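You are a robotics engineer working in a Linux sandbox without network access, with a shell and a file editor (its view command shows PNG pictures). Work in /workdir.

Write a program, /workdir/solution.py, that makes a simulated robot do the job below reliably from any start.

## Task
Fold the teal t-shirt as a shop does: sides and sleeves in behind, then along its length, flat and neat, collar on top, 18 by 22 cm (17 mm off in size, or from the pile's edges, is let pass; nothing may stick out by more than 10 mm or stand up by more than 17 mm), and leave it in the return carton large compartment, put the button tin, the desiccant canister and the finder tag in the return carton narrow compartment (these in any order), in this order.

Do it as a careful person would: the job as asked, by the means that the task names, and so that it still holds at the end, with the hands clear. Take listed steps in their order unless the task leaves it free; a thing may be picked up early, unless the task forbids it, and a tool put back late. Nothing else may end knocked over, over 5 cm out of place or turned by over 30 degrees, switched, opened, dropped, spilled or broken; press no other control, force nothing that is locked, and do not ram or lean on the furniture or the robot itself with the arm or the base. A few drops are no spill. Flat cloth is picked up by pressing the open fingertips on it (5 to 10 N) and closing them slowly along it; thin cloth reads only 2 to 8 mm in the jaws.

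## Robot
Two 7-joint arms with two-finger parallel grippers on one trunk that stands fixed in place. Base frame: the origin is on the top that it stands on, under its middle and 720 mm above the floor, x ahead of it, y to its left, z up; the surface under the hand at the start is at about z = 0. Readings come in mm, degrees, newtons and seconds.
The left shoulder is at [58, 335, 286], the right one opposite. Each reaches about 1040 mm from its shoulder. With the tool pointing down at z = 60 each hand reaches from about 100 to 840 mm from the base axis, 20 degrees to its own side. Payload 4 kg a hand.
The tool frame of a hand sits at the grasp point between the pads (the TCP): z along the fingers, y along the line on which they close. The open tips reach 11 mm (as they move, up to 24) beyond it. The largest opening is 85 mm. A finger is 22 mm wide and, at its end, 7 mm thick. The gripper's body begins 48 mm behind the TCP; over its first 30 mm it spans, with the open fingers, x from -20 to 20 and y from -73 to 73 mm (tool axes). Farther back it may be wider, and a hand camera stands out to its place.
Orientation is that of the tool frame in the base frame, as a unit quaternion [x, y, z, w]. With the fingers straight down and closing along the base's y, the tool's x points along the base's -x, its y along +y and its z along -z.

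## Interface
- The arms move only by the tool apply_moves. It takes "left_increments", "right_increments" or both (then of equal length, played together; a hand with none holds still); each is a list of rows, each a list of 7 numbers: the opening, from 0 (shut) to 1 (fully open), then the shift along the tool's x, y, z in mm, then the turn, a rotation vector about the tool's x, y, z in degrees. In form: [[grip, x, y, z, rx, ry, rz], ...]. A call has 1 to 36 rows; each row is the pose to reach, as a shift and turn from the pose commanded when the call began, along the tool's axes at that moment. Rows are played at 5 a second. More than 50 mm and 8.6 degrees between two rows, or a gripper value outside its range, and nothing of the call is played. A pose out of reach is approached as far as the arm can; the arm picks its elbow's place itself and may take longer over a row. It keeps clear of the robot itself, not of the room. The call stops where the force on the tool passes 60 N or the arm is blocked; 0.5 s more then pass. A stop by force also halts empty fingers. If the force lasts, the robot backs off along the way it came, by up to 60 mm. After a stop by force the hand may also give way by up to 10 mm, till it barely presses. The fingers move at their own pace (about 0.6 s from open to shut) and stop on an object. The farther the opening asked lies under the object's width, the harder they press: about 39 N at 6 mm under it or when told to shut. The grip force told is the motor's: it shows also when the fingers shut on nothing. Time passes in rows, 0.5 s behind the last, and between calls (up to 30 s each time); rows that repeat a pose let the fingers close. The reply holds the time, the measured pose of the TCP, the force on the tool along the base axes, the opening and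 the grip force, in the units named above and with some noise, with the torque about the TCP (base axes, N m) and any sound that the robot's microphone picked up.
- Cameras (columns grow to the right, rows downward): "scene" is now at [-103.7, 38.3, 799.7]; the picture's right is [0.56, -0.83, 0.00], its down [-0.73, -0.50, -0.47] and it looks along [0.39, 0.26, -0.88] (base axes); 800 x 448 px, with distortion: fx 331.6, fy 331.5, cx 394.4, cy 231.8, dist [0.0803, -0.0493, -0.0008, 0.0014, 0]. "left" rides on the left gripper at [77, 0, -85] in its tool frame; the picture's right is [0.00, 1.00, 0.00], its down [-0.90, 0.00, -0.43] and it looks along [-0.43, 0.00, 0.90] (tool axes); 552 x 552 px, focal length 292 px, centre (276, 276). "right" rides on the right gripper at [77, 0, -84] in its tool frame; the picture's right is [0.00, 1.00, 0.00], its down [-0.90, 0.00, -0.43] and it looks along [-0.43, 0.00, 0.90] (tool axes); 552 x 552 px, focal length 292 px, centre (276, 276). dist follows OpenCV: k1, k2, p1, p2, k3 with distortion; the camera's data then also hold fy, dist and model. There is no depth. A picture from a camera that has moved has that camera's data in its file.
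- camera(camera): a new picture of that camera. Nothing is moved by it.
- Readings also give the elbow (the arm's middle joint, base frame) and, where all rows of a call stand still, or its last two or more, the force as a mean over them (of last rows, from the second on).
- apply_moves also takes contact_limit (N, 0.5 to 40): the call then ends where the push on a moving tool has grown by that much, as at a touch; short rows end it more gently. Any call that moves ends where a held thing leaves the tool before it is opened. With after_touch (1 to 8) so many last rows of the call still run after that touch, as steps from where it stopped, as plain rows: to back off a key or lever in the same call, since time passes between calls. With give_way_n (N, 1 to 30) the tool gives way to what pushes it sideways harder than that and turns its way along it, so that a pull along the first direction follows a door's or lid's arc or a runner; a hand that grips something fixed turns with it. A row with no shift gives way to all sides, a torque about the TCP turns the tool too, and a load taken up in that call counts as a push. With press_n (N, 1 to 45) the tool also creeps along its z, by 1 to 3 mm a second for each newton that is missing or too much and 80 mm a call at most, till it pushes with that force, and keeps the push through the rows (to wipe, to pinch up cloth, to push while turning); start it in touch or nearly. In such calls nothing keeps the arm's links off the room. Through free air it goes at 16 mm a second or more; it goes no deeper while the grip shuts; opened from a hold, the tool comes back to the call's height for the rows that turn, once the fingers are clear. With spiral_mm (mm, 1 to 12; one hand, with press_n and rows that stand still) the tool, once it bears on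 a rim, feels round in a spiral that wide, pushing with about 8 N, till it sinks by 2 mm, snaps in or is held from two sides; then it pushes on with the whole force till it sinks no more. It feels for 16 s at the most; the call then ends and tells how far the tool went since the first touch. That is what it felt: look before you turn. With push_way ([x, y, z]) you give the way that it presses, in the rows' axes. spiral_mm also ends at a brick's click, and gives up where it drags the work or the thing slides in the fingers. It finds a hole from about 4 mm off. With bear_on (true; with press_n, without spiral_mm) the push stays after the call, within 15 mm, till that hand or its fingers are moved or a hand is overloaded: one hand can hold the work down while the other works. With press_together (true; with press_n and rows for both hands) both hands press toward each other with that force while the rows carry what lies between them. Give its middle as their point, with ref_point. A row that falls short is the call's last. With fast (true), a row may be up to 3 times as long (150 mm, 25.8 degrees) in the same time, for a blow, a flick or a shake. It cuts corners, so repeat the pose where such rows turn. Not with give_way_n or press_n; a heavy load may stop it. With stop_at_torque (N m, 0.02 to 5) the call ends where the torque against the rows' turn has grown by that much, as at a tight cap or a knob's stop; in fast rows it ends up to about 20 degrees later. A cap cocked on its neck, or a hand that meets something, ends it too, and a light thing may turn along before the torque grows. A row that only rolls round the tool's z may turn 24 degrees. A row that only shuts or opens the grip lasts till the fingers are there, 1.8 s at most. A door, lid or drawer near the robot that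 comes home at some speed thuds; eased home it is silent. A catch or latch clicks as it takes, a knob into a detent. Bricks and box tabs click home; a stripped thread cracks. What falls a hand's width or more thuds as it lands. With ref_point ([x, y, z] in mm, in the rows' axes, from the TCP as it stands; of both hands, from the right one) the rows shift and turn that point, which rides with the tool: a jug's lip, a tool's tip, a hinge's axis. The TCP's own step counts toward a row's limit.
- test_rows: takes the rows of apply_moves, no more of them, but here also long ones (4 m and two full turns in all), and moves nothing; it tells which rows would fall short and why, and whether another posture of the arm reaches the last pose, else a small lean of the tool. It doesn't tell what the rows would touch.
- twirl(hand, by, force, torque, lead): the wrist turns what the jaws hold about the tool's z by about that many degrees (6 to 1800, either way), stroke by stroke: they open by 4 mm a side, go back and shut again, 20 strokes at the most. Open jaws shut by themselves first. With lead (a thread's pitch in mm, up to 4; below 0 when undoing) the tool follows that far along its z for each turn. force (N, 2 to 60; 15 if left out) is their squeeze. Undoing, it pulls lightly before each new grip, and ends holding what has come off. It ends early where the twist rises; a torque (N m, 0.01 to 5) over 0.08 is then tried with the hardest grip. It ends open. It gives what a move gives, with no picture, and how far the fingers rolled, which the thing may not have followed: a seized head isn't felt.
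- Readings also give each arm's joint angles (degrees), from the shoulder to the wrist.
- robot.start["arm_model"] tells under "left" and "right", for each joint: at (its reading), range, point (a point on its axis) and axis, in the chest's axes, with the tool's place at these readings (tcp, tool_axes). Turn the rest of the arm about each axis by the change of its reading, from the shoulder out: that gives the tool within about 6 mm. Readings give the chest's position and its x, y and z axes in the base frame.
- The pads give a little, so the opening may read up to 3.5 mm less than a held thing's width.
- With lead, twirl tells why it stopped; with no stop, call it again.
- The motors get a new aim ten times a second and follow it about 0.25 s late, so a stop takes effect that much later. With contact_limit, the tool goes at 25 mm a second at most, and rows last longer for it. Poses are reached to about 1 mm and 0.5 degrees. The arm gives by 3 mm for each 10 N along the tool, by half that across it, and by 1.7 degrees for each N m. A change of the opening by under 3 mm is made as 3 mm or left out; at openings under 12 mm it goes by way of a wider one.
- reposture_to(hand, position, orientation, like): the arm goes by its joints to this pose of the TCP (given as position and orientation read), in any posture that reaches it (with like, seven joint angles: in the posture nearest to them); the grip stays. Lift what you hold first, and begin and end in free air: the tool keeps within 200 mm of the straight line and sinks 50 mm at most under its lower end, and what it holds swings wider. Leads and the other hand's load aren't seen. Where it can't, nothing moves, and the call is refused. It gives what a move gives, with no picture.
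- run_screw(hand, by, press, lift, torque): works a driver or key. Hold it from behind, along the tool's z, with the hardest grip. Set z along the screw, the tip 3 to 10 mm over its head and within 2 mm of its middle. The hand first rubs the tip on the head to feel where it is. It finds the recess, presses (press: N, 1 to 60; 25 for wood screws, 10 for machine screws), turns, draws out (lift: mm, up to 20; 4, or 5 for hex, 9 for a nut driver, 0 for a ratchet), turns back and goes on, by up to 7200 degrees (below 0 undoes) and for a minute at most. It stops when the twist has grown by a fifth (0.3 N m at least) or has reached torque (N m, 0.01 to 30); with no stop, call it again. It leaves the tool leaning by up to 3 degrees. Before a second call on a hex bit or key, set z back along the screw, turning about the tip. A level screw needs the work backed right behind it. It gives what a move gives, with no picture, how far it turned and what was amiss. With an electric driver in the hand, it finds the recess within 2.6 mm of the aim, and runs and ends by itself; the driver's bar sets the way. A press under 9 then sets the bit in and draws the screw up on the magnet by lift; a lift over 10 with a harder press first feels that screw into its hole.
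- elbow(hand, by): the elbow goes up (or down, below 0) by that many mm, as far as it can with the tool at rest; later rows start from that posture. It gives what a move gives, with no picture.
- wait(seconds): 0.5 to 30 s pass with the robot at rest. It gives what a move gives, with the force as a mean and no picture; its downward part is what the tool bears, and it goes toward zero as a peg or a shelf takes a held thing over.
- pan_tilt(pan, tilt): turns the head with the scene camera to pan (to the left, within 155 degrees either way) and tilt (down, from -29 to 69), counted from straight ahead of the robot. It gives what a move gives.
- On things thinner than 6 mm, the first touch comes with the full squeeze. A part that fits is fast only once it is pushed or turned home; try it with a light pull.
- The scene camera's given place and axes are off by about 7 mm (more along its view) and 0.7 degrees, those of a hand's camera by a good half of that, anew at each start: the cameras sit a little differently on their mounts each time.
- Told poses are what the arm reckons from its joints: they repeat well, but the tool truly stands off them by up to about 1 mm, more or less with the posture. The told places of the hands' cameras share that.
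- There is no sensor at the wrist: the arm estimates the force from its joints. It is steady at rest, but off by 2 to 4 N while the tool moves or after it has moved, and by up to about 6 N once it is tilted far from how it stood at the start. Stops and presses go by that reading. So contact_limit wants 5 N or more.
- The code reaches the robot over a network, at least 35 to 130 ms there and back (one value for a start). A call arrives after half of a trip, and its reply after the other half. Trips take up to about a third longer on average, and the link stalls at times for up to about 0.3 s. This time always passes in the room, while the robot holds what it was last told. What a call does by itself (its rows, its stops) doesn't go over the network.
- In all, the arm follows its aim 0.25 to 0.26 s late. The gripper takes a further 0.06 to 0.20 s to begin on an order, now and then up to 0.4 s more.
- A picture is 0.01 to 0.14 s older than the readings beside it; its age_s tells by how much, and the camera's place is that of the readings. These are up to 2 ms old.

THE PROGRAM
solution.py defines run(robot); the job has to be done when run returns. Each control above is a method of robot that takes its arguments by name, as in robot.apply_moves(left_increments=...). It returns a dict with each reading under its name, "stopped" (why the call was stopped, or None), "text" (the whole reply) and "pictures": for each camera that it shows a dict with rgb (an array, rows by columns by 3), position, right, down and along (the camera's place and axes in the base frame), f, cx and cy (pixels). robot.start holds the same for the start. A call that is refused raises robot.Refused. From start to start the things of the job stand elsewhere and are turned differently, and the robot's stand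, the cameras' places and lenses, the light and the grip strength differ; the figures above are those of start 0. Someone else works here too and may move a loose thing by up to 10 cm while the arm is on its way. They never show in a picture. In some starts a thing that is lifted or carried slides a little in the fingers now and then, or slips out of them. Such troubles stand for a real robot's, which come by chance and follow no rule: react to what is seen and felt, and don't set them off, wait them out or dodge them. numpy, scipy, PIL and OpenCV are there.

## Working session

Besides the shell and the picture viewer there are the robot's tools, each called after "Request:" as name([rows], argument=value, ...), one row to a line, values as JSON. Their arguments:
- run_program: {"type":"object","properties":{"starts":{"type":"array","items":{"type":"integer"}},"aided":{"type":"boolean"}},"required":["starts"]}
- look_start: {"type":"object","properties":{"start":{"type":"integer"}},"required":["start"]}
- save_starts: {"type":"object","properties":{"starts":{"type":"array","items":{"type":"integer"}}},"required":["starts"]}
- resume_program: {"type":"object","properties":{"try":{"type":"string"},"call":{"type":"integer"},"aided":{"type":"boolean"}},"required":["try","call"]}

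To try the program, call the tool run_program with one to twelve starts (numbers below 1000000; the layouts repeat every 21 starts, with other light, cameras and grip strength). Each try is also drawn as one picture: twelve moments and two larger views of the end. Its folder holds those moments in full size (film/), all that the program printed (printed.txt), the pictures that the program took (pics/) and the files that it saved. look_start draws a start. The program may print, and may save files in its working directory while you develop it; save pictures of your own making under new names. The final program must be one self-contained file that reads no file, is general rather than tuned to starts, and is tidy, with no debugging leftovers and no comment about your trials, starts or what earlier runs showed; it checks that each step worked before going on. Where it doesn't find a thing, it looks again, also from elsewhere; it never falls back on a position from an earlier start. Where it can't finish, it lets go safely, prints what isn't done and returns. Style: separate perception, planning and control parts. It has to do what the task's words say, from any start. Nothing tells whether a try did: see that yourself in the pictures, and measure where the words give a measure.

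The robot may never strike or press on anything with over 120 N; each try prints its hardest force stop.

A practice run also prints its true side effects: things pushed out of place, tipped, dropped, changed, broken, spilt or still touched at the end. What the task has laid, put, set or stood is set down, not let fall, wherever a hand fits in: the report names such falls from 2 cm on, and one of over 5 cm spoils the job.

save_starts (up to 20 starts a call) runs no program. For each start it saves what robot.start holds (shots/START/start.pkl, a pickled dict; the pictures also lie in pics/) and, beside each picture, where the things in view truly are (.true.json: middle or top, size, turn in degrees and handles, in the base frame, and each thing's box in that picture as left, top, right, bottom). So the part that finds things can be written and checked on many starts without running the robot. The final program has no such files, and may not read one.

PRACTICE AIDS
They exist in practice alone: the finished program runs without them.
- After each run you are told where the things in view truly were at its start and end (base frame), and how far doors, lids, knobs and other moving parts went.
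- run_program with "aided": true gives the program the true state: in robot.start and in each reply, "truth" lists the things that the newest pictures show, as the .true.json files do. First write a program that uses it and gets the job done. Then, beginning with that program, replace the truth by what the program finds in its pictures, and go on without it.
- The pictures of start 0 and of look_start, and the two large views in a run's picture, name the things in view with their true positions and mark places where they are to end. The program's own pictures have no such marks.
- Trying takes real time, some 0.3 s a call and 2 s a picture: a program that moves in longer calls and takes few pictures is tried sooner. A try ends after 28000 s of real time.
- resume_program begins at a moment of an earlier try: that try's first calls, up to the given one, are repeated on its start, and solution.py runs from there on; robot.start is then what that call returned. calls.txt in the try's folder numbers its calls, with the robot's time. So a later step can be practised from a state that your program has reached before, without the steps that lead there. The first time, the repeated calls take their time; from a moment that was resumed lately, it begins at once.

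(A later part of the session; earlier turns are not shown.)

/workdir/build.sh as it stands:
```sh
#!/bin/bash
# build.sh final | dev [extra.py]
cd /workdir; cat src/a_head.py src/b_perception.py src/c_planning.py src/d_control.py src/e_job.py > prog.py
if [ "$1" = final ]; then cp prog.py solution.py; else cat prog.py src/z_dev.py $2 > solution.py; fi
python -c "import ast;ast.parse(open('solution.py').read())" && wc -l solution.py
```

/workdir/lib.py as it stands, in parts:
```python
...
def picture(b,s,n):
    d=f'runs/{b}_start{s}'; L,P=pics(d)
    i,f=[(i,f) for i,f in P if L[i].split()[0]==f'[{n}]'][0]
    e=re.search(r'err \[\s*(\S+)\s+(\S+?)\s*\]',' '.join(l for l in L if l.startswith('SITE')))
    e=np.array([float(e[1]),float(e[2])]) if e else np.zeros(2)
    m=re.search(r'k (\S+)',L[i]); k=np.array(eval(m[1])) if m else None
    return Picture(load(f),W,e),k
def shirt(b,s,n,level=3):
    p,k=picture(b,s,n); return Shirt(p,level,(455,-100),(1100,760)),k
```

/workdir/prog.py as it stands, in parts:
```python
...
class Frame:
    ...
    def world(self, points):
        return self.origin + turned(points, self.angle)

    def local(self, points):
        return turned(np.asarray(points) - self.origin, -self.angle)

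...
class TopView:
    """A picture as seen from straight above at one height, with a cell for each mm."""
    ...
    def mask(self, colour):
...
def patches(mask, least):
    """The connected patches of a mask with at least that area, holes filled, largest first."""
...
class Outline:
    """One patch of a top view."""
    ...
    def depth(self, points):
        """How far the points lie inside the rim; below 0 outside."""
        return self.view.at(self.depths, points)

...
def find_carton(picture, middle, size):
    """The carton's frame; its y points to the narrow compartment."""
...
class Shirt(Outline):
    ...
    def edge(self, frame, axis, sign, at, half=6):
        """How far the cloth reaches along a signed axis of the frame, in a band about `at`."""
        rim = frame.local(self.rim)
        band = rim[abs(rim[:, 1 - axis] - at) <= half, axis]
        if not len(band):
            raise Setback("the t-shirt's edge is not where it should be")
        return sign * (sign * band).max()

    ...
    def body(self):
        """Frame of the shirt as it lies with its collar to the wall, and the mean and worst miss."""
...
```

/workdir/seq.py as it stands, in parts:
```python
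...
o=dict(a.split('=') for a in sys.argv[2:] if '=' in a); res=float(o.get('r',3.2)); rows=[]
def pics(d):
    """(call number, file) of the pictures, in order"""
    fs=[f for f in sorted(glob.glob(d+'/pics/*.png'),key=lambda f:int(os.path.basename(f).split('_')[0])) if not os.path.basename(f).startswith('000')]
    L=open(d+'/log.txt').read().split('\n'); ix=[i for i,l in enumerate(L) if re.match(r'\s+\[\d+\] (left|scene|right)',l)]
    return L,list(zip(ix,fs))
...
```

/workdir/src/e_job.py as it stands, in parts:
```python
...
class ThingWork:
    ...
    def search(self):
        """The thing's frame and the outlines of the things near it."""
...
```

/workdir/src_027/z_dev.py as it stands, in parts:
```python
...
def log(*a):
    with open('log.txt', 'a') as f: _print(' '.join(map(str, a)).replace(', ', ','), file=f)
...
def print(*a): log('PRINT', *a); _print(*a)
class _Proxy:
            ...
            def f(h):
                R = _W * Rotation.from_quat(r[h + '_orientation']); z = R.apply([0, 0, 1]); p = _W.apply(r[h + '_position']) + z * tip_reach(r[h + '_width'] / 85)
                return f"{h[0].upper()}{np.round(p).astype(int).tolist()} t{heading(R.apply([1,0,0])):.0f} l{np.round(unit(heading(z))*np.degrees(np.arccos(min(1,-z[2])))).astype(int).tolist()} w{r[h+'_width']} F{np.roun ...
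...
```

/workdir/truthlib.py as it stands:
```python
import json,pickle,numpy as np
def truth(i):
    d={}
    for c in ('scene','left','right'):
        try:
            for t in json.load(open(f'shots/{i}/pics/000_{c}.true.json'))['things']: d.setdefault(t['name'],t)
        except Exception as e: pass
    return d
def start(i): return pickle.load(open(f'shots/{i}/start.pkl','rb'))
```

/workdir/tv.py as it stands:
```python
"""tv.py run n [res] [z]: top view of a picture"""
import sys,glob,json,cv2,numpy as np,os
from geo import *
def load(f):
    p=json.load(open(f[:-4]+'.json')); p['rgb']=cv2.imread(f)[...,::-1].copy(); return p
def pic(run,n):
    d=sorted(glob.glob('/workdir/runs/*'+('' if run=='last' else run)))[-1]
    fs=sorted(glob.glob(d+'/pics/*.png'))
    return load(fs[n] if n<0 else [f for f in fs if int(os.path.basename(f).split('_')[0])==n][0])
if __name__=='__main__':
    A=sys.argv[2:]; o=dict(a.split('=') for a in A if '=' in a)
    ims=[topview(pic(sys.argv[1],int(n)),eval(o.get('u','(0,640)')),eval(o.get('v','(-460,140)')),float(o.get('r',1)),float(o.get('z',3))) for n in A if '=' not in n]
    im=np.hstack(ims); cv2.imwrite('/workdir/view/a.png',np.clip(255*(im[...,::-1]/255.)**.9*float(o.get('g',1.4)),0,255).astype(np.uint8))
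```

View /workdir/view/a.png

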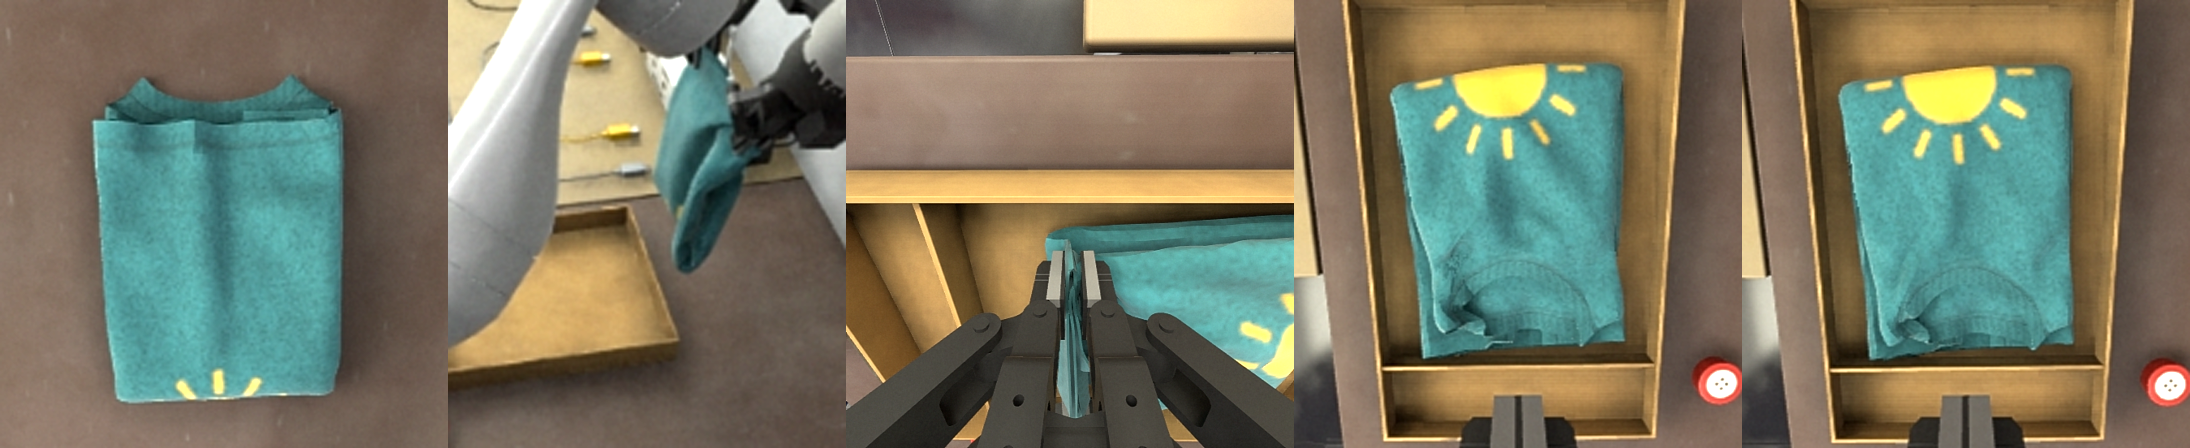

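```bash
cd /workdir && python - <<'E'
import glob,re,numpy as np
for d in sorted(glob.glob('runs/028_*'),key=lambda d:int(d.split('start')[-1])):
    L=open(d+'/log.txt').read().split('\n'); o=[]
    for i,l in enumerate(L):
        if l.startswith('BODY'):
            k=np.array(eval(re.search(r'k (\S+)',L[i-1])[1]))[:,:2]; m=re.search(r'miss (\S+) worst (\S+) area (\S+) span (\S+)',l)
            if float(m[1])<9: o.append(f"{np.linalg.norm(k[0]-k[1]):.0f}/{np.linalg.norm(k[2]-k[3]):.0f}:{m[1]},{m[2]},{m[3]}")
    print(d[-7:],' '.join(o), 'FOLD' if any('fold_side' in l for l in L) else '')
E
```

```text
_start1 251/459:8.5,28,141 254/488:8.1,27,143 254/488:8.9,27,142 288/487:6.4,20,145 288/485:5.7,19,145 287/485:5.4,19,146 293/483:5.1,15,146 FOLD
_start3 272/467:8.9,31,141 273/469:7.7,29,144 275/475:6.9,29,145 290/473:4.7,18,147 293/476:4.5,17,147 292/475:4.4,18,147 296/472:4.4,11,147 303/469:3.6,13,148 FOLD
_start4 301/477:4.1,11,148 300/485:4.2,11,148 305/484:3.4,10,150 306/486:3.5,11,149 304/485:3.1,11,150 306/485:2.9,11,150 306/483:2.9,10,150 FOLD
_start5 283/492:8.1,19,142 295/490:8.5,23,141 312/485:7.0,21,143 313/486:7.5,20,142 309/483:6.9,19,143 309/481:7.0,18,143 
_start6 288/476:7.6,17,142 288/481:8.0,20,141 286/481:7.7,16,141 295/479:6.9,15,143 305/480:6.5,14,144 303/479:7.0,16,143 300/475:6.7,13,143 
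_start7 277/477:6.2,17,145 287/475:5.9,15,145 292/482:5.3,15,146 292/482:5.2,15,147 292/482:5.2,14,147 291/476:6.3,16,144 292/485:5.1,15,147 292/485:5.2,15,147 
start14 294/463:5.0,22,147 295/479:4.3,20,149 295/480:4.9,19,151 293/481:3.6,20,151 299/478:3.7,18,152 FOLD
start15 305/472:2.3,12,151 305/468:2.8,13,150 300/489:2.0,11,153 304/487:2.3,9,154 FOLD
start17 273/468:8.7,21,140 285/481:7.5,19,143 297/479:6.9,19,144 308/477:6.4,15,144 307/476:6.4,17,144 305/480:6.0,17,145 309/476:6.4,17,144 
start18 307/479:2.7,9,150 306/476:2.7,8,151 306/483:2.2,10,152 311/482:2.0,8,153 FOLD
start19 250/465:8.5,37,143 272/477:6.1,18,146 286/475:5.7,23,146 306/485:3.7,10,149 311/485:2.8,7,150 306/486:3.0,11,150 311/482:2.4,9,151 FOLD
start20 288/484:3.5,12,149 297/484:3.0,12,151 295/487:2.6,11,151 299/485:2.3,10,153 FOLD
```

```bash
cd /workdir && ./build.sh dev x2.py >/dev/null; cat lib.py | head -30; cat > t11.py <<'E'
import glob,re,numpy as np,cv2,prog as S
from lib import shirt
T=[]
for s in (1,3,4,5,6,7,14,15,17,18,19,20):
    L=open(f'runs/028_start{s}/log.txt').read().split('\n'); i=[i for i,l in enumerate(L) if l.startswith('BODY') and float(re.search(r'miss (\S+)',l)[1])<9][-1]
    n=int(re.search(r'\[(\d+)\]',L[i-1])[1]); k=np.array(eval(re.search(r'k (\S+)',L[i-1])[1]))[:,:2]; neck=np.array(eval(re.search(r'neck (\S+)',L[i-1])[1]))[:2]
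    sh=shirt('028',s,n); f,m,w=sh.body(); kl=f.local(k); nl=f.local(neck)
    print(s,'true len',round(kl[:2,1].mean()-nl[1]),'meas',round(sh.edge(f,1,1,0)-sh.edge(f,1,-1,0)),'depth of true pts',sh.depth(np.vstack([k,neck])).round(),'widths',[round(sh.edge(f,0,1,y)-sh.edge(f,0,-1,y)) for y in (-15,-60,-120,-180,-225)],'pts',round(sh.edge(f,1,1,54)-sh.edge(f,1,-1,54,15)),round(m,1))
    if s in (5,6,15,17):
        v=sh.view; im=np.dstack([v.blue,v.green,v.red]); im=np.clip(im*120/np.median(v.green[v.seen]),0,255).astype(np.uint8).copy()
        half=np.array([(0,0),S.HEM_CORNER,S.ARMPIT,S.CUFF_FOOT,S.CUFF,S.SHOULDER,S.COLLAR]); P=f.world(np.vstack([half,half[::-1]*(-1,1)]))-v.corner
        cv2.polylines(im,[P.round().astype(np.int32)],True,(0,255,255),1); c=(f.world((0,-215))-v.corner).astype(int); T.append(im[c[1]-240:c[1]+240,c[0]-270:c[0]+270][::-1])
cv2.imwrite('view/a.png',np.vstack([np.hstack(T[:2]),np.hstack(T[2:])]))
E
rm -f view/a.png; python t11.py
```

```text
import re,glob,numpy as np,cv2
from prog import *
from tv import load
from seq import pics
W=Rotation.from_euler('z',-45,degrees=True)
def picture(b,s,n):
    d=f'runs/{b}_start{s}'; L,P=pics(d)
    i,f=[(i,f) for i,f in P if L[i].split()[0]==f'[{n}]'][0]
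    e=re.search(r'err \[\s*(\S+)\s+(\S+?)\s*\]',' '.join(l for l in L if l.startswith('SITE')))
    e=np.array([float(e[1]),float(e[2])]) if e else np.zeros(2)
    m=re.search(r'k (\S+)',L[i]); k=np.array(eval(m[1])) if m else None
    return Picture(load(f),W,e),k
def shirt(b,s,n,level=3):
    p,k=picture(b,s,n); return Shirt(p,level,(455,-100),(1100,760)),kTraceback (most recent call last):
  File "/workdir/t11.py", line 7, in <module>
    sh=shirt('028',s,n); f,m,w=sh.body(); kl=f.local(k); nl=f.local(neck)
                               ^^^^^^^
AttributeError: 'tuple' object has no attribute 'body'
```

View /workdir/view/a.png

```text
The path /workdir/view/a.png does not exist. Please provide a valid path.
```

```bash
cd /workdir && sed -i "s/sh=shirt('028',s,n);/sh=shirt('028',s,n)[0];/" t11.py && python t11.py
```

```text
1 true len 413 meas 417 depth of true pts [ 3. 14. -3. -1. -4.] widths [317, 317, 319, 320, 325] pts 435 5.1
3 true len 419 meas 423 depth of true pts [ 5.  1. -2.  3. -3.] widths [310, 313, 316, 320, 323] pts 441 3.6
4 true len 421 meas 429 depth of true pts [ 4.  1. -2.  8.  1.] widths [317, 318, 320, 322, 323] pts 442 2.8
5 true len 424 meas 417 depth of true pts [-5. -2. -5. -6. -6.] widths [307, 310, 315, 320, 320] pts 430 7.0
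6 true len 418 meas 418 depth of true pts [ 1.  1. -2. -4. -3.] widths [307, 309, 313, 314, 317] pts 433 6.7
7 true len 421 meas 419 depth of true pts [-2.  4. -2.  4. -2.] widths [302, 313, 318, 320, 323] pts 435 5.2
14 true len 399 meas 426 depth of true pts [ 8.  7.  1. 11.  1.] widths [309, 314, 318, 323, 328] pts 446 3.7
15 true len 422 meas 430 depth of true pts [4. 1. 4. 4. 3.] widths [313, 317, 323, 326, 326] pts 445 2.5
17 true len 423 meas 417 depth of true pts [ -5. -11.  -3.   3.  -1.] widths [305, 310, 315, 318, 321] pts 432 6.4
18 true len 420 meas 430 depth of true pts [1. 3. 6. 6. 2.] widths [315, 321, 323, 325, 326] pts 444 2.0
19 true len 425 meas 428 depth of true pts [ 1.  1. -1.  5. -1.] widths [315, 318, 321, 323, 326] pts 442 2.4
20 true len 422 meas 431 depth of true pts [ 6.  9.  4.  2. -2.] widths [318, 319, 323, 324, 323] pts 447 2.3
```

View /workdir/view/a.png

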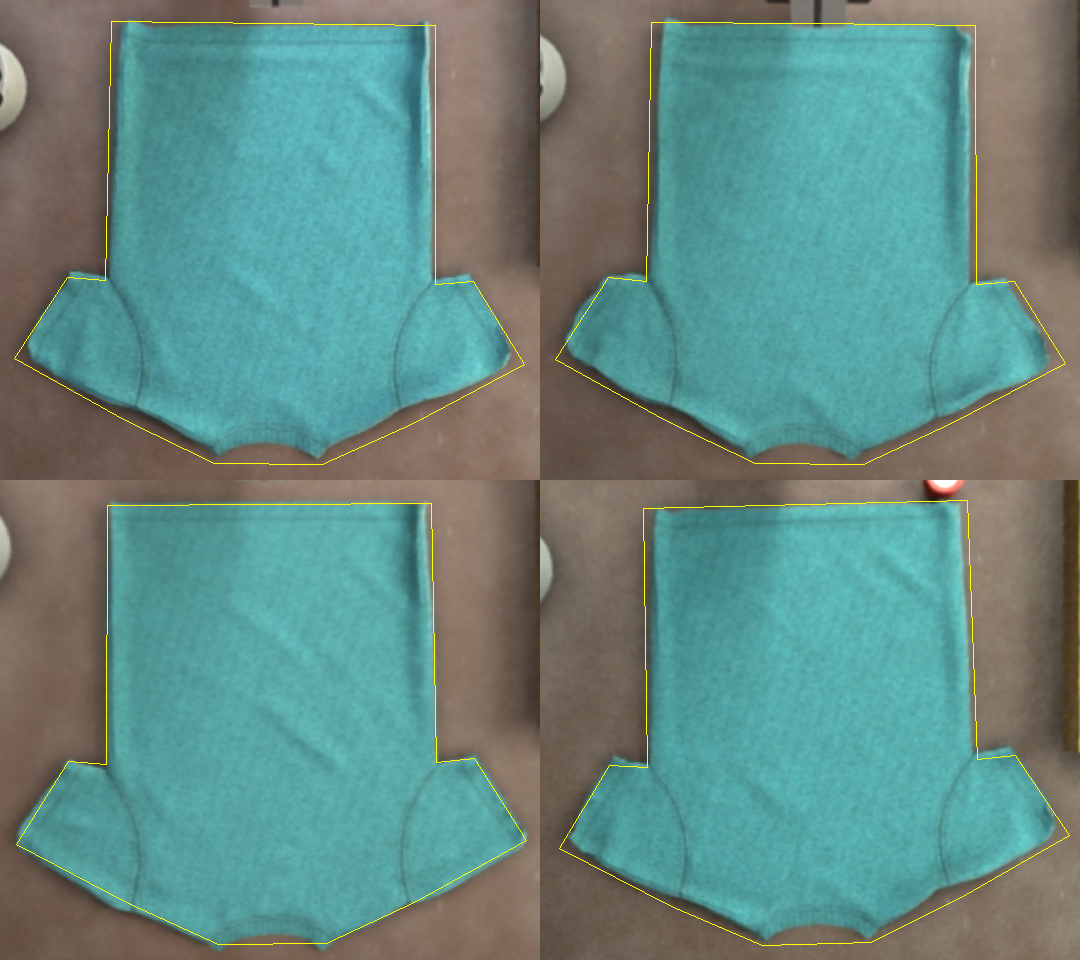

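```bash
cd /workdir && cat > t12.py <<'E'
import glob,re,numpy as np,cv2,prog as S,json
from lib import *
from scipy import optimize
for s,ml,tl in zip((1,3,4,5,6,7,14,15,17,18,19,20),(435,441,442,430,433,435,446,445,432,444,442,447),range(12)):
    d=f'runs/028_start{s}'; L,P=pics(d); o=[]
    ns=[int(L[i].split()[0][1:-1]) for i,f in P if 'left' in f][:2]
    for n in ns:
        p,_=picture('028',s,n); c=S.find_carton(p,(650,-20),(640,640)); v=S.TopView(p,36,c.origin,(420,480))
        m,rim=next(S.patches(v.mask('orange'),30000)); ol=S.Outline(v,m,rim); r=c.local(ol.rim)
        w=[np.median(r[(sg*r[:,ax]>hs-15)&(abs(r[:,1-ax])<ho-25),ax]) for ax,hs,ho in ((0,113,165),(1,165,113)) for sg in (1,-1)]
        o.append((round(w[0]-w[1],1),round(w[2]-w[3],1)))
    print(s,ml,round(ml/440,3),np.array(o).ravel(),(np.mean(o,0)/(226,330)).round(3),'f',p.focal[0])
E
python t12.py
```

```text
1 435 0.989 [223.6 328.2 223.1 325. ] [0.988 0.99 ] f 292.3
3 441 1.002 [225.6 328.9 225.7 326.7] [0.998 0.993] f 292.3
4 442 1.005 [225.1 332.2 224.1 330.1] [0.994 1.003] f 292.3
5 430 0.977 [216.5 320.  216.3 321. ] [0.958 0.971] f 292.3
6 433 0.984 [217.7 322.9 219.  322.3] [0.966 0.978] f 292.3
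7 435 0.989 [224.9 329.1 225.3 327.1] [0.996 0.994] f 292.3
14 446 1.014 [229.  336.1 229.8 335. ] [1.015 1.017] f 292.3
15 445 1.011 [228.3 336.3 228.1 333.1] [1.01  1.014] f 292.3
17 432 0.982 [220.  323.  219.9 322. ] [0.973 0.977] f 292.3
18 444 1.009 [231.1 335.9 230.8 336.3] [1.022 1.018] f 292.3
19 442 1.005 [228.9 334.1 228.9 332.9] [1.013 1.011] f 292.3
20 447 1.016 [229.5 335.1 230.  334. ] [1.017 1.014] f 292.3
```

```bash
cd /workdir && cat > t13.py <<'E'
import truthlib as T,numpy as np,cv2,glob,os
from scipy.spatial.transform import Rotation as R
from seq import pics
np.set_printoptions(suppress=True,precision=1,linewidth=170); Tl=[]
for s,sc in zip((5,6,17,1,7,3,4,19,15,14,20,18),(.966,.973,.975,.989,.995,.995,1.0,1.012,1.012,1.016,1.015,1.02)):
    st=T.start(s); p=st['pictures']['left']; Q=R.from_quat(st['left_orientation'])
    print(s,sc,Q.inv().apply(np.array(p['position'])-st['left_position']),Q.inv().apply(p['along'])*57.3,p['f'],p['cx'],p['cy'])
    L,P=pics(f'runs/028_start{s}'); im=cv2.imread([f for i,f in P if 'left' in f][2])[280:552,150:400]; im=np.clip(im*2.2,0,255).astype(np.uint8).copy()
    cv2.putText(im,f'{s} {sc}',(3,14),0,.5,(0,255,255)); cv2.drawMarker(im,(126,45),(0,0,255),0,250); Tl.append(im)
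cv2.imwrite('view/a.png',np.vstack([np.hstack(Tl[:6]),np.hstack(Tl[6:])]))
E
rm -f view/a.png; python t13.py
```

```text
5 0.966 [ 75.6  -0.7 -84.6] [-24.6   0.1  51.7] 292.3 276.0 276.0
6 0.973 [ 77.7   0.1 -85.2] [-24.8   0.   51.7] 292.3 276.0 276.0
17 0.975 [ 76.4  -0.6 -84.6] [-24.7   0.   51.7] 292.3 276.0 276.0
1 0.989 [ 76.4   0.1 -85.7] [-24.6   0.   51.8] 292.3 276.0 276.0
7 0.995 [ 77.5   0.4 -85.6] [-24.6  -0.   51.7] 292.3 276.0 276.0
3 0.995 [ 77.4   0.  -85.7] [-24.7   0.1  51.7] 292.3 276.0 276.0
4 1.0 [ 77.9  -0.2 -85.9] [-24.7  -0.1  51.7] 292.3 276.0 276.0
19 1.012 [ 76.    0.2 -86. ] [-24.6  -0.   51.8] 292.3 276.0 276.0
15 1.012 [ 76.8   0.8 -85.7] [-24.7  -0.   51.7] 292.3 276.0 276.0
14 1.016 [ 78.1  -0.5 -85.9] [-24.6   0.1  51.7] 292.3 276.0 276.0
20 1.015 [ 76.2   0.3 -85.5] [-24.6  -0.1  51.7] 292.3 276.0 276.0
18 1.02 [ 77.4   0.7 -85.4] [-24.7  -0.1  51.7] 292.3 276.0 276.0
```

View /workdir/view/a.png

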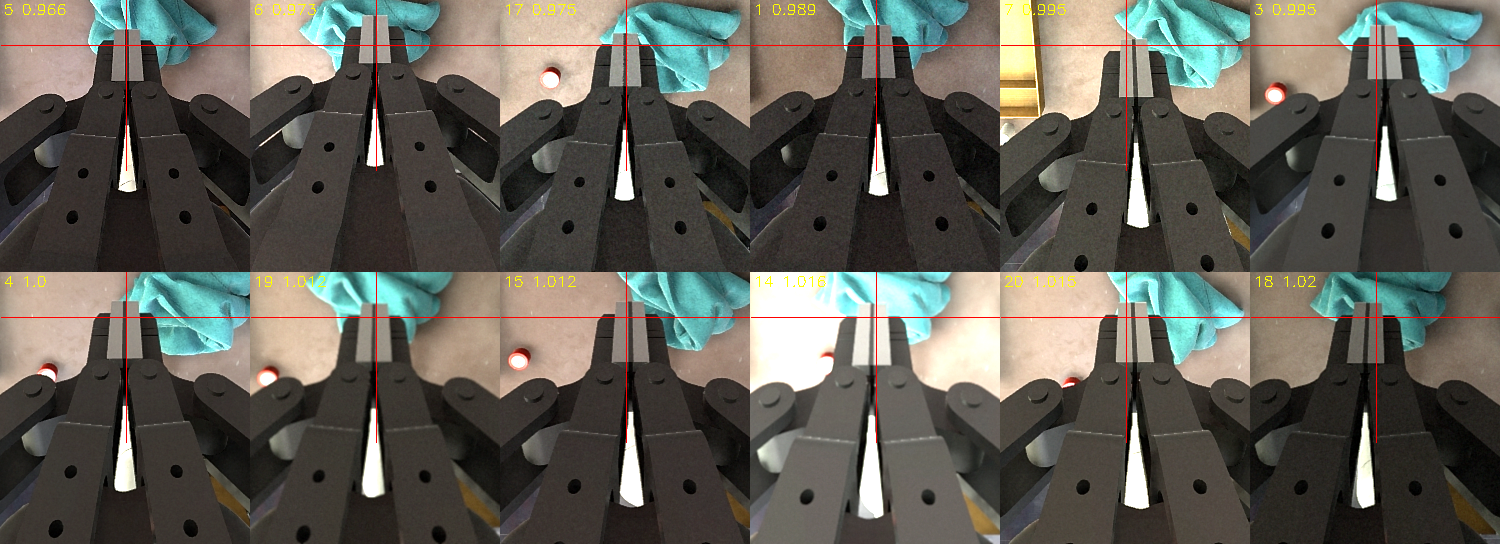

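```bash
cd /workdir && ls && wc -l src/*.py && cat build.sh && cat src/a_head.py
```

```text
__pycache__
aided.py
build.sh
cu.py
dev.py
geo.py
grid.py
joints.txt
kin.py
layouts.json
lg.sh
lib.py
log.txt
mock.py
mock2.py
mock3.py
mont.py
mp.py
pics
piles.py
prog.py
rope.py
runs
seq.py
shots
show.py
solution.py
src
src_027
st.py
start0
surveys.py
t1.py
t10.py
t11.py
t12.py
t13.py
t2.py
t3.py
t4.py
t5.py
t6.py
t7.py
t8.py
t9.py
truthlib.py
tv.py
view
x1.py
x2.py
x3.py
xr.py
   86 src/a_head.py
  238 src/b_perception.py
  336 src/c_planning.py
  124 src/d_control.py
  411 src/e_job.py
   40 src/z_dev.py
 1235 total
#!/bin/bash
# build.sh final | dev [extra.py]
cd /workdir; cat src/a_head.py src/b_perception.py src/c_planning.py src/d_control.py src/e_job.py > prog.py
if [ "$1" = final ]; then cp prog.py solution.py; else cat prog.py src/z_dev.py $2 > solution.py; fi
python -c "import ast;ast.parse(open('solution.py').read())" && wc -l solution.py
"""Folds a teal t-shirt, lays it in the return carton and puts three small things beside it.

Lengths are in mm and angles in degrees. The work frame has its origin under the robot, u along
the wall behind the counter, v away from that wall and z up.
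"""
from collections import namedtuple

import cv2
import numpy as np
from scipy import ndimage, optimize
from scipy.spatial.transform import Rotation

LEFT, RIGHT = "left", "right"
SIDE = {LEFT: 1, RIGHT: -1}

# Half of the flat shirt's outline, from the middle of the hem; the collar lies toward -y.
HEM_CORNER, ARMPIT, CUFF_FOOT, CUFF = (162, 0), (165, -259), (203, -256), (255, -338)
SHOULDER, COLLAR, SHIRT_AREA = (144, -398), (54, -440), 155000
PILE_SIZE = np.array([180.0, 220.0])

COUNTER_DEPTH = 700.0
CARTON_SIZE, CARTON_HEIGHT, CARTON_FLOOR = np.array([226.0, 330.0]), 36.0, 4.0
DIVIDER, LARGE_MIDDLE, NARROW_MIDDLE = 102.0, -30.5, 133.0  # along the carton, from its middle
LARGE_SIZE, NARROW_SIZE = np.array([220.0, 263.0]), np.array([220.0, 58.0])

Thing = namedtuple("Thing", "name colour length width height slot")
THINGS = (Thing("button tin", "red", 37, 37, 20, -66),
          Thing("desiccant canister", "white", 26, 26, 34, 70),
          Thing("finder tag", "orange", 50, 28, 21, 4))


class Setback(Exception):
    """A step did not work, or what it needs was not found."""


# ------------------------------------------------------------------------------------- geometry

def unit(angle):
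    return np.stack([np.cos(np.radians(angle)), np.sin(np.radians(angle))], -1)


def heading(vector):
    return float(np.degrees(np.arctan2(vector[1], vector[0])))


def length(vectors):
    return np.linalg.norm(vectors, axis=-1)


def wrapped(angle, period=360):
    return (angle + period / 2) % period - period / 2


def turned(points, angle):
    x, y = unit(angle)
    return np.asarray(points, float) @ np.array([[x, y], [-y, x]])


def polyline(corners, gap=12):
    """Evenly spaced points along the lines between the corners."""
    corners = np.asarray(corners, float)
    return np.vstack([np.linspace(a, b, int(length(b - a) / gap) + 1, endpoint=False)
                      for a, b in zip(corners, corners[1:])] + [corners[-1:]])


def rectangle(size):
    return np.array([(1, 1), (-1, 1), (-1, -1), (1, -1), (1, 1)]) * np.asarray(size) / 2


class Frame:
    """A place and a direction on the counter."""

    def __init__(self, origin, angle):
        self.origin, self.angle = np.asarray(origin, float), float(angle)

    def world(self, points):
        return self.origin + turned(points, self.angle)

    def local(self, points):
        return turned(np.asarray(points) - self.origin, -self.angle)

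    def gap(self, points, size):
        """How far the points lie outside a rectangle of that size about the origin."""
        return length(np.clip(abs(self.local(points)) - np.asarray(size) / 2, 0, None))
```

```bash
cd /workdir && cat src/b_perception.py
```

```text
# ----------------------------------------------------------------------------------- perception

class Picture:
    """A camera's picture with the camera's place in the work frame.

    `error` is how far the camera sees things off at 500 mm, along its picture's right and down.
    """

    def __init__(self, data, to_work, error=(0, 0)):
        self.rgb = cv2.GaussianBlur(data["rgb"].astype(np.float32), (0, 0), 0.6)
        self.axes = to_work.apply([data["right"], data["down"], data["along"]])
        self.position = to_work.apply(data["position"]) - np.dot(error, self.axes[:2]) / 2
        self.focal = np.array([data["f"], data.get("fy") or data["f"]])
        self.middle = np.array([data["cx"], data["cy"]]) + self.focal * error / 1000
        self.distortion = data.get("dist")

    def colours(self, points, height):
        """The colours seen at a grid of points (u, v) at that height; black where out of view."""
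        rays = (np.dstack([points, np.full(points.shape[:2], height)]) - self.position) @ self.axes.T
        x, y = (rays[..., axis] / np.maximum(rays[..., 2], 1) for axis in (0, 1))
        square = x * x + y * y
        if self.distortion is not None:
            k1, k2, p1, p2, k3 = self.distortion
            radial = 1 + square * (k1 + square * (k2 + square * k3))
            x, y = (x * radial + 2 * p1 * x * y + p2 * (square + 2 * x * x),
                    y * radial + 2 * p2 * x * y + p1 * (square + 2 * y * y))
        pixels = np.where(square[..., None] < 2.5, np.dstack([x, y]) * self.focal + self.middle, -9)
        return cv2.remap(self.rgb, pixels.astype(np.float32), None, cv2.INTER_LINEAR)


class TopView:
    """A picture as seen from straight above at one height, with a cell for each mm."""

    def __init__(self, picture, height, middle, size):
        self.corner = np.round(np.asarray(middle) - np.asarray(size) / 2)
        self.grid = np.dstack(np.meshgrid(np.arange(size[0]), np.arange(size[1]))) + self.corner
        self.red, self.green, self.blue = np.moveaxis(picture.colours(self.grid, height), -1, 0)
        self.seen = self.green > 0

    def mask(self, colour):
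        red, green, blue = self.red, self.green, self.blue
        counter = np.median(green[self.seen]) if self.seen.any() else 255
        if colour == "teal":
            return ((green + blue) / 2 - red > (red + green + blue) / 15 + 4) & (green > 0.8 * blue)
        if colour == "red":
            return (red - green > 0.55 * counter) & (green - blue < 0.4 * (red - green))
        if colour == "white":
            return (blue > 1.7 * counter) & (red < 1.3 * blue)
        return (green - blue > 0.17 * (green + blue) + 2) & (red > 0.85 * green)

    def at(self, field, points):
        cells = np.moveaxis(np.asarray(points) - self.corner, -1, 0)[::-1]
        return ndimage.map_coordinates(field, cells, order=1, mode="nearest")


def patches(mask, least):
    """The connected patches of a mask with at least that area, holes filled, largest first."""
    mask = cv2.morphologyEx(mask.astype(np.uint8), cv2.MORPH_OPEN, np.ones((3, 3), np.uint8))
    rims = cv2.findContours(mask, cv2.RETR_EXTERNAL, cv2.CHAIN_APPROX_NONE)[0]
    for rim in sorted(rims, key=cv2.contourArea, reverse=True):
        if cv2.contourArea(rim) >= least:
            yield cv2.drawContours(np.zeros_like(mask), [rim], 0, 1, cv2.FILLED) > 0, rim[:, 0]


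class Outline:
    """One patch of a top view."""

    def __init__(self, view, mask, rim):
        self.view, self.mask = view, mask
        self.points, self.rim = view.grid[mask], rim + view.corner
        self.middle = self.points.mean(0)
        inside, outside = (cv2.distanceTransform(part.astype(np.uint8), cv2.DIST_L2, 5)
                           for part in (mask, ~mask))
        self.depths = inside - outside

    def depth(self, points):
        """How far the points lie inside the rim; below 0 outside."""
        return self.view.at(self.depths, points)

    def fit(self, edges, inner, angles=range(-180, 180, 6)):
        """The frame that lays `edges` on the rim with `inner` covered, and the mean miss."""
        def misses(points):
            depth = self.depth(points)
            depth[..., len(edges):] = np.minimum(depth[..., len(edges):], 0)
            return depth

        def rough(angle):
            placed = turned(shape, angle)
            origins = self.rim[::7] - placed[0]
            cost = np.minimum(abs(misses(origins[:, None] + placed)), 30).sum(1)
            return cost.min(), *origins[cost.argmin()], angle

        shape = np.vstack([edges, inner])
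        best = optimize.least_squares(lambda x: misses(Frame(x[:2], x[2]).world(shape)),
                                      min(map(rough, angles))[1:], loss="soft_l1", f_scale=3,
                                      x_scale=(1, 1, 0.3), diff_step=1e-3, max_nfev=30)
        return Frame(best.x[:2], wrapped(best.x[2])), abs(best.fun).sum() / len(edges)

    def box(self, about=0):
        """Frame and size of the smallest rectangle round the patch, its x nearest to `about`."""
        middle, _, angle = cv2.minAreaRect(self.rim.astype(np.float32))
        frame = Frame(middle, about + wrapped(angle - about, 90))
        return frame, np.ptp(frame.local(self.rim), axis=0) + 1


def find_wall(picture, angles, distances):
    """Direction of the wall's foot and its distance to the right of the robot's middle."""
    def contrast(angle):
        feet = np.dstack(np.meshgrid(np.arange(-200, 900, 20), -distances))
        wall, counter = (picture.colours(turned(feet + (0, shift), angle), 0)[..., 1:].sum(-1)
                         for shift in (-gap, gap))
        step = np.clip(np.log((wall + 1) / (counter + 1)), -0.1, 0.8)
        return (step * (wall > 0) * (counter > 0)).sum(1)

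    gap = 1.5 * (distances[1] - distances[0])
    scores = np.array([contrast(angle) for angle in angles])
    angle, distance = np.unravel_index(scores.argmax(), scores.shape)
    if scores.max() < 3:
        raise Setback("the wall behind the counter is not in view")
    return angles[angle], distances[distance]


def find_carton(picture, middle, size):
    """The carton's frame; its y points to the narrow compartment."""
    view = TopView(picture, CARTON_HEIGHT, middle, size)
    edges, inner = polyline(rectangle(CARTON_SIZE)), polyline(rectangle(CARTON_SIZE / 2), 50)
    cardboard = view.mask("orange")
    filled = ndimage.binary_closing(cardboard | view.mask("teal"), iterations=3)
    fits = [Outline(view, mask, rim).fit(edges, inner, range(-90, 90, 5))
            for whole in (cardboard, filled) for mask, rim in patches(whole, 0.6 * CARTON_SIZE.prod())
            if cardboard[mask].sum() > 0.12 * CARTON_SIZE.prod()]
    fits = [(miss, frame) for frame, miss in fits if miss < 25]
    if not fits:
        raise Setback("the return carton is not in view")
    frame = min(fits, key=lambda fit: fit[0])[1]
    across = np.dstack(np.meshgrid(np.arange(-80, 81, 8), DIVIDER + np.arange(-16, 17)))
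    ridges = [abs(np.diff(view.at(view.green, frame.world(end * across)).mean(1), 2)).sum()
              for end in (1, -1)]
    return frame if ridges[0] > ridges[1] else Frame(frame.origin, wrapped(frame.angle + 180))


def find_thing(picture, thing, middle, size, carton, wall):
    """The frame of a small thing on the counter or in the carton, its x along the thing, or None."""
    view = TopView(picture, thing.height / 2, middle, size)
    colours = {colour: view.mask(colour) for colour in ("red", "orange", "white")}
    tint, in_carton = view.green / (view.red + 1), carton.gap(view.grid, CARTON_SIZE + 8) == 0
    cardboard = in_carton & colours["orange"]
    if cardboard.any():
        colours["orange"] &= ~in_carton | (tint < 0.87 * np.median(tint[cardboard]))
    for colour in ("red", "orange"):
        for patch, _ in patches(colours[colour], 300):
            colours["white"] &= ~patch
    colours["orange"] &= ~colours["red"] & (view.red > 1.85 * view.blue)
    ground = (view.red > 1.08 * view.blue) | view.mask("teal")
    found = []
    for patch in patches(colours[thing.colour], 0.5 * thing.length * thing.width):
        outline = Outline(view, *patch)
        frame, extent = outline.box()
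        excess = np.sort(extent) - (thing.width, thing.length)
        around = (outline.depths > -10) & (outline.depths < -4)
        on_counter = 0 < frame.origin[1] - wall < COUNTER_DEPTH and ground[around].mean() > 0.5
        if on_counter and excess.min() > -7 and excess.max() < 0.7 * thing.height + 5:
            angle = frame.angle + 90 * (extent[1] > extent[0])
            found.append((abs(excess).sum(), Frame(frame.origin, angle)))
    return min(found, key=lambda match: match[0])[1] if found else None


Flank = namedtuple("Flank", "side sleeve hem miss")


class Shirt(Outline):
    """The shirt as it shows from above."""

    def __init__(self, picture, height, middle, size):
        view = TopView(picture, height, middle, size)
        patch = next(patches(view.mask("teal"), 8000), None)
        if patch is None:
            raise Setback("the t-shirt is not in view")
        super().__init__(view, *patch)
        self.shows_print = (view.mask("orange") & self.mask).sum() > 120

    def edge(self, frame, axis, sign, at, half=6):
        """How far the cloth reaches along a signed axis of the frame, in a band about `at`."""
        rim = frame.local(self.rim)
        band = rim[abs(rim[:, 1 - axis] - at) <= half, axis]
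        if not len(band):
            raise Setback("the t-shirt's edge is not where it should be")
        return sign * (sign * band).max()

    def tip(self, scores):
        """The best scored point of the rim, and the heading from there into the cloth."""
        point = self.rim[np.argmax(scores)]
        return point, heading(self.points[length(self.points - point) < 45].mean(0) - point)

    def pointedness(self):
        """For each point of the rim, the share of bare counter round it."""
        return 1 - self.view.at(cv2.GaussianBlur(self.mask.astype(np.float32), (0, 0), 18), self.rim)

    def body(self):
        """Frame of the shirt as it lies with its collar to the wall, and the mean and worst miss."""
        half = np.vstack([polyline([HEM_CORNER, (ARMPIT[0], ARMPIT[1] + 25)]),
                          polyline([(6, 0), HEM_CORNER])[:-1], polyline([SHOULDER, COLLAR])])
        edges = np.vstack([half, half * (-1, 1)])
        inner = polyline([(-130, -300), (130, -300)], 40)
        frame, miss = self.fit(edges, inner, range(-12, 13, 4))
        return frame, miss, abs(self.depth(frame.world(edges))).max()

    def flank(self, side):
        """A sleeve that lies flat and the hem corner below it, each with the shirt's frame; or None."""
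        mirror = np.array([side, 1])
        edges = mirror * np.vstack([polyline([CUFF, CUFF_FOOT, np.subtract(CUFF_FOOT, (22, 0))], 6),
                                    polyline([CUFF, SHOULDER])[1:]])
        inner = mirror * polyline([(150, -140), (140, -240), (200, -310), (100, -370)], 40)
        sleeve, miss = self.fit(edges, inner, range(-72, 73, 4))
        rim = sleeve.local(self.rim) * mirror
        corner = rim[np.argmax(rim @ (0.5, 1) - 999 * (rim[:, 0] < 90))]
        if miss > 3.5 or abs(self.depth(sleeve.world(edges))).max() > 13 or abs(corner[1] + 30) > 55:
            return None
        corner, armpit = sleeve.world(mirror * [corner, ARMPIT])
        angle = heading(corner - armpit) - 90
        return Flank(side, sleeve, Frame(corner - turned(mirror * HEM_CORNER, angle), wrapped(angle)), miss)

    def is_flat(self):
        """Whether the whole shirt shows, with no pleat and nothing tucked under."""
        frame, miss, worst = self.body()
        span = np.ptp(frame.local(self.rim)[:, 0])
        return miss < 3.2 and worst < 14 and span > 2 * CUFF[0] - 35

    def raggedness(self, frame):
        """How far the cloth sticks out beyond the straight run of its four edges, at the most."""
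        rim, worst = frame.local(self.rim), 0
        for axis, sign in ((0, 1), (0, -1), (1, 1), (1, -1)):
            span = 0.8 * abs(rim[:, 1 - axis]).max()
            run = [sign * self.edge(frame, axis, sign, at) for at in np.linspace(-span, span, 15)]
            worst = max(worst, (sign * rim[:, axis]).max() - np.median(run))
        return worst
```

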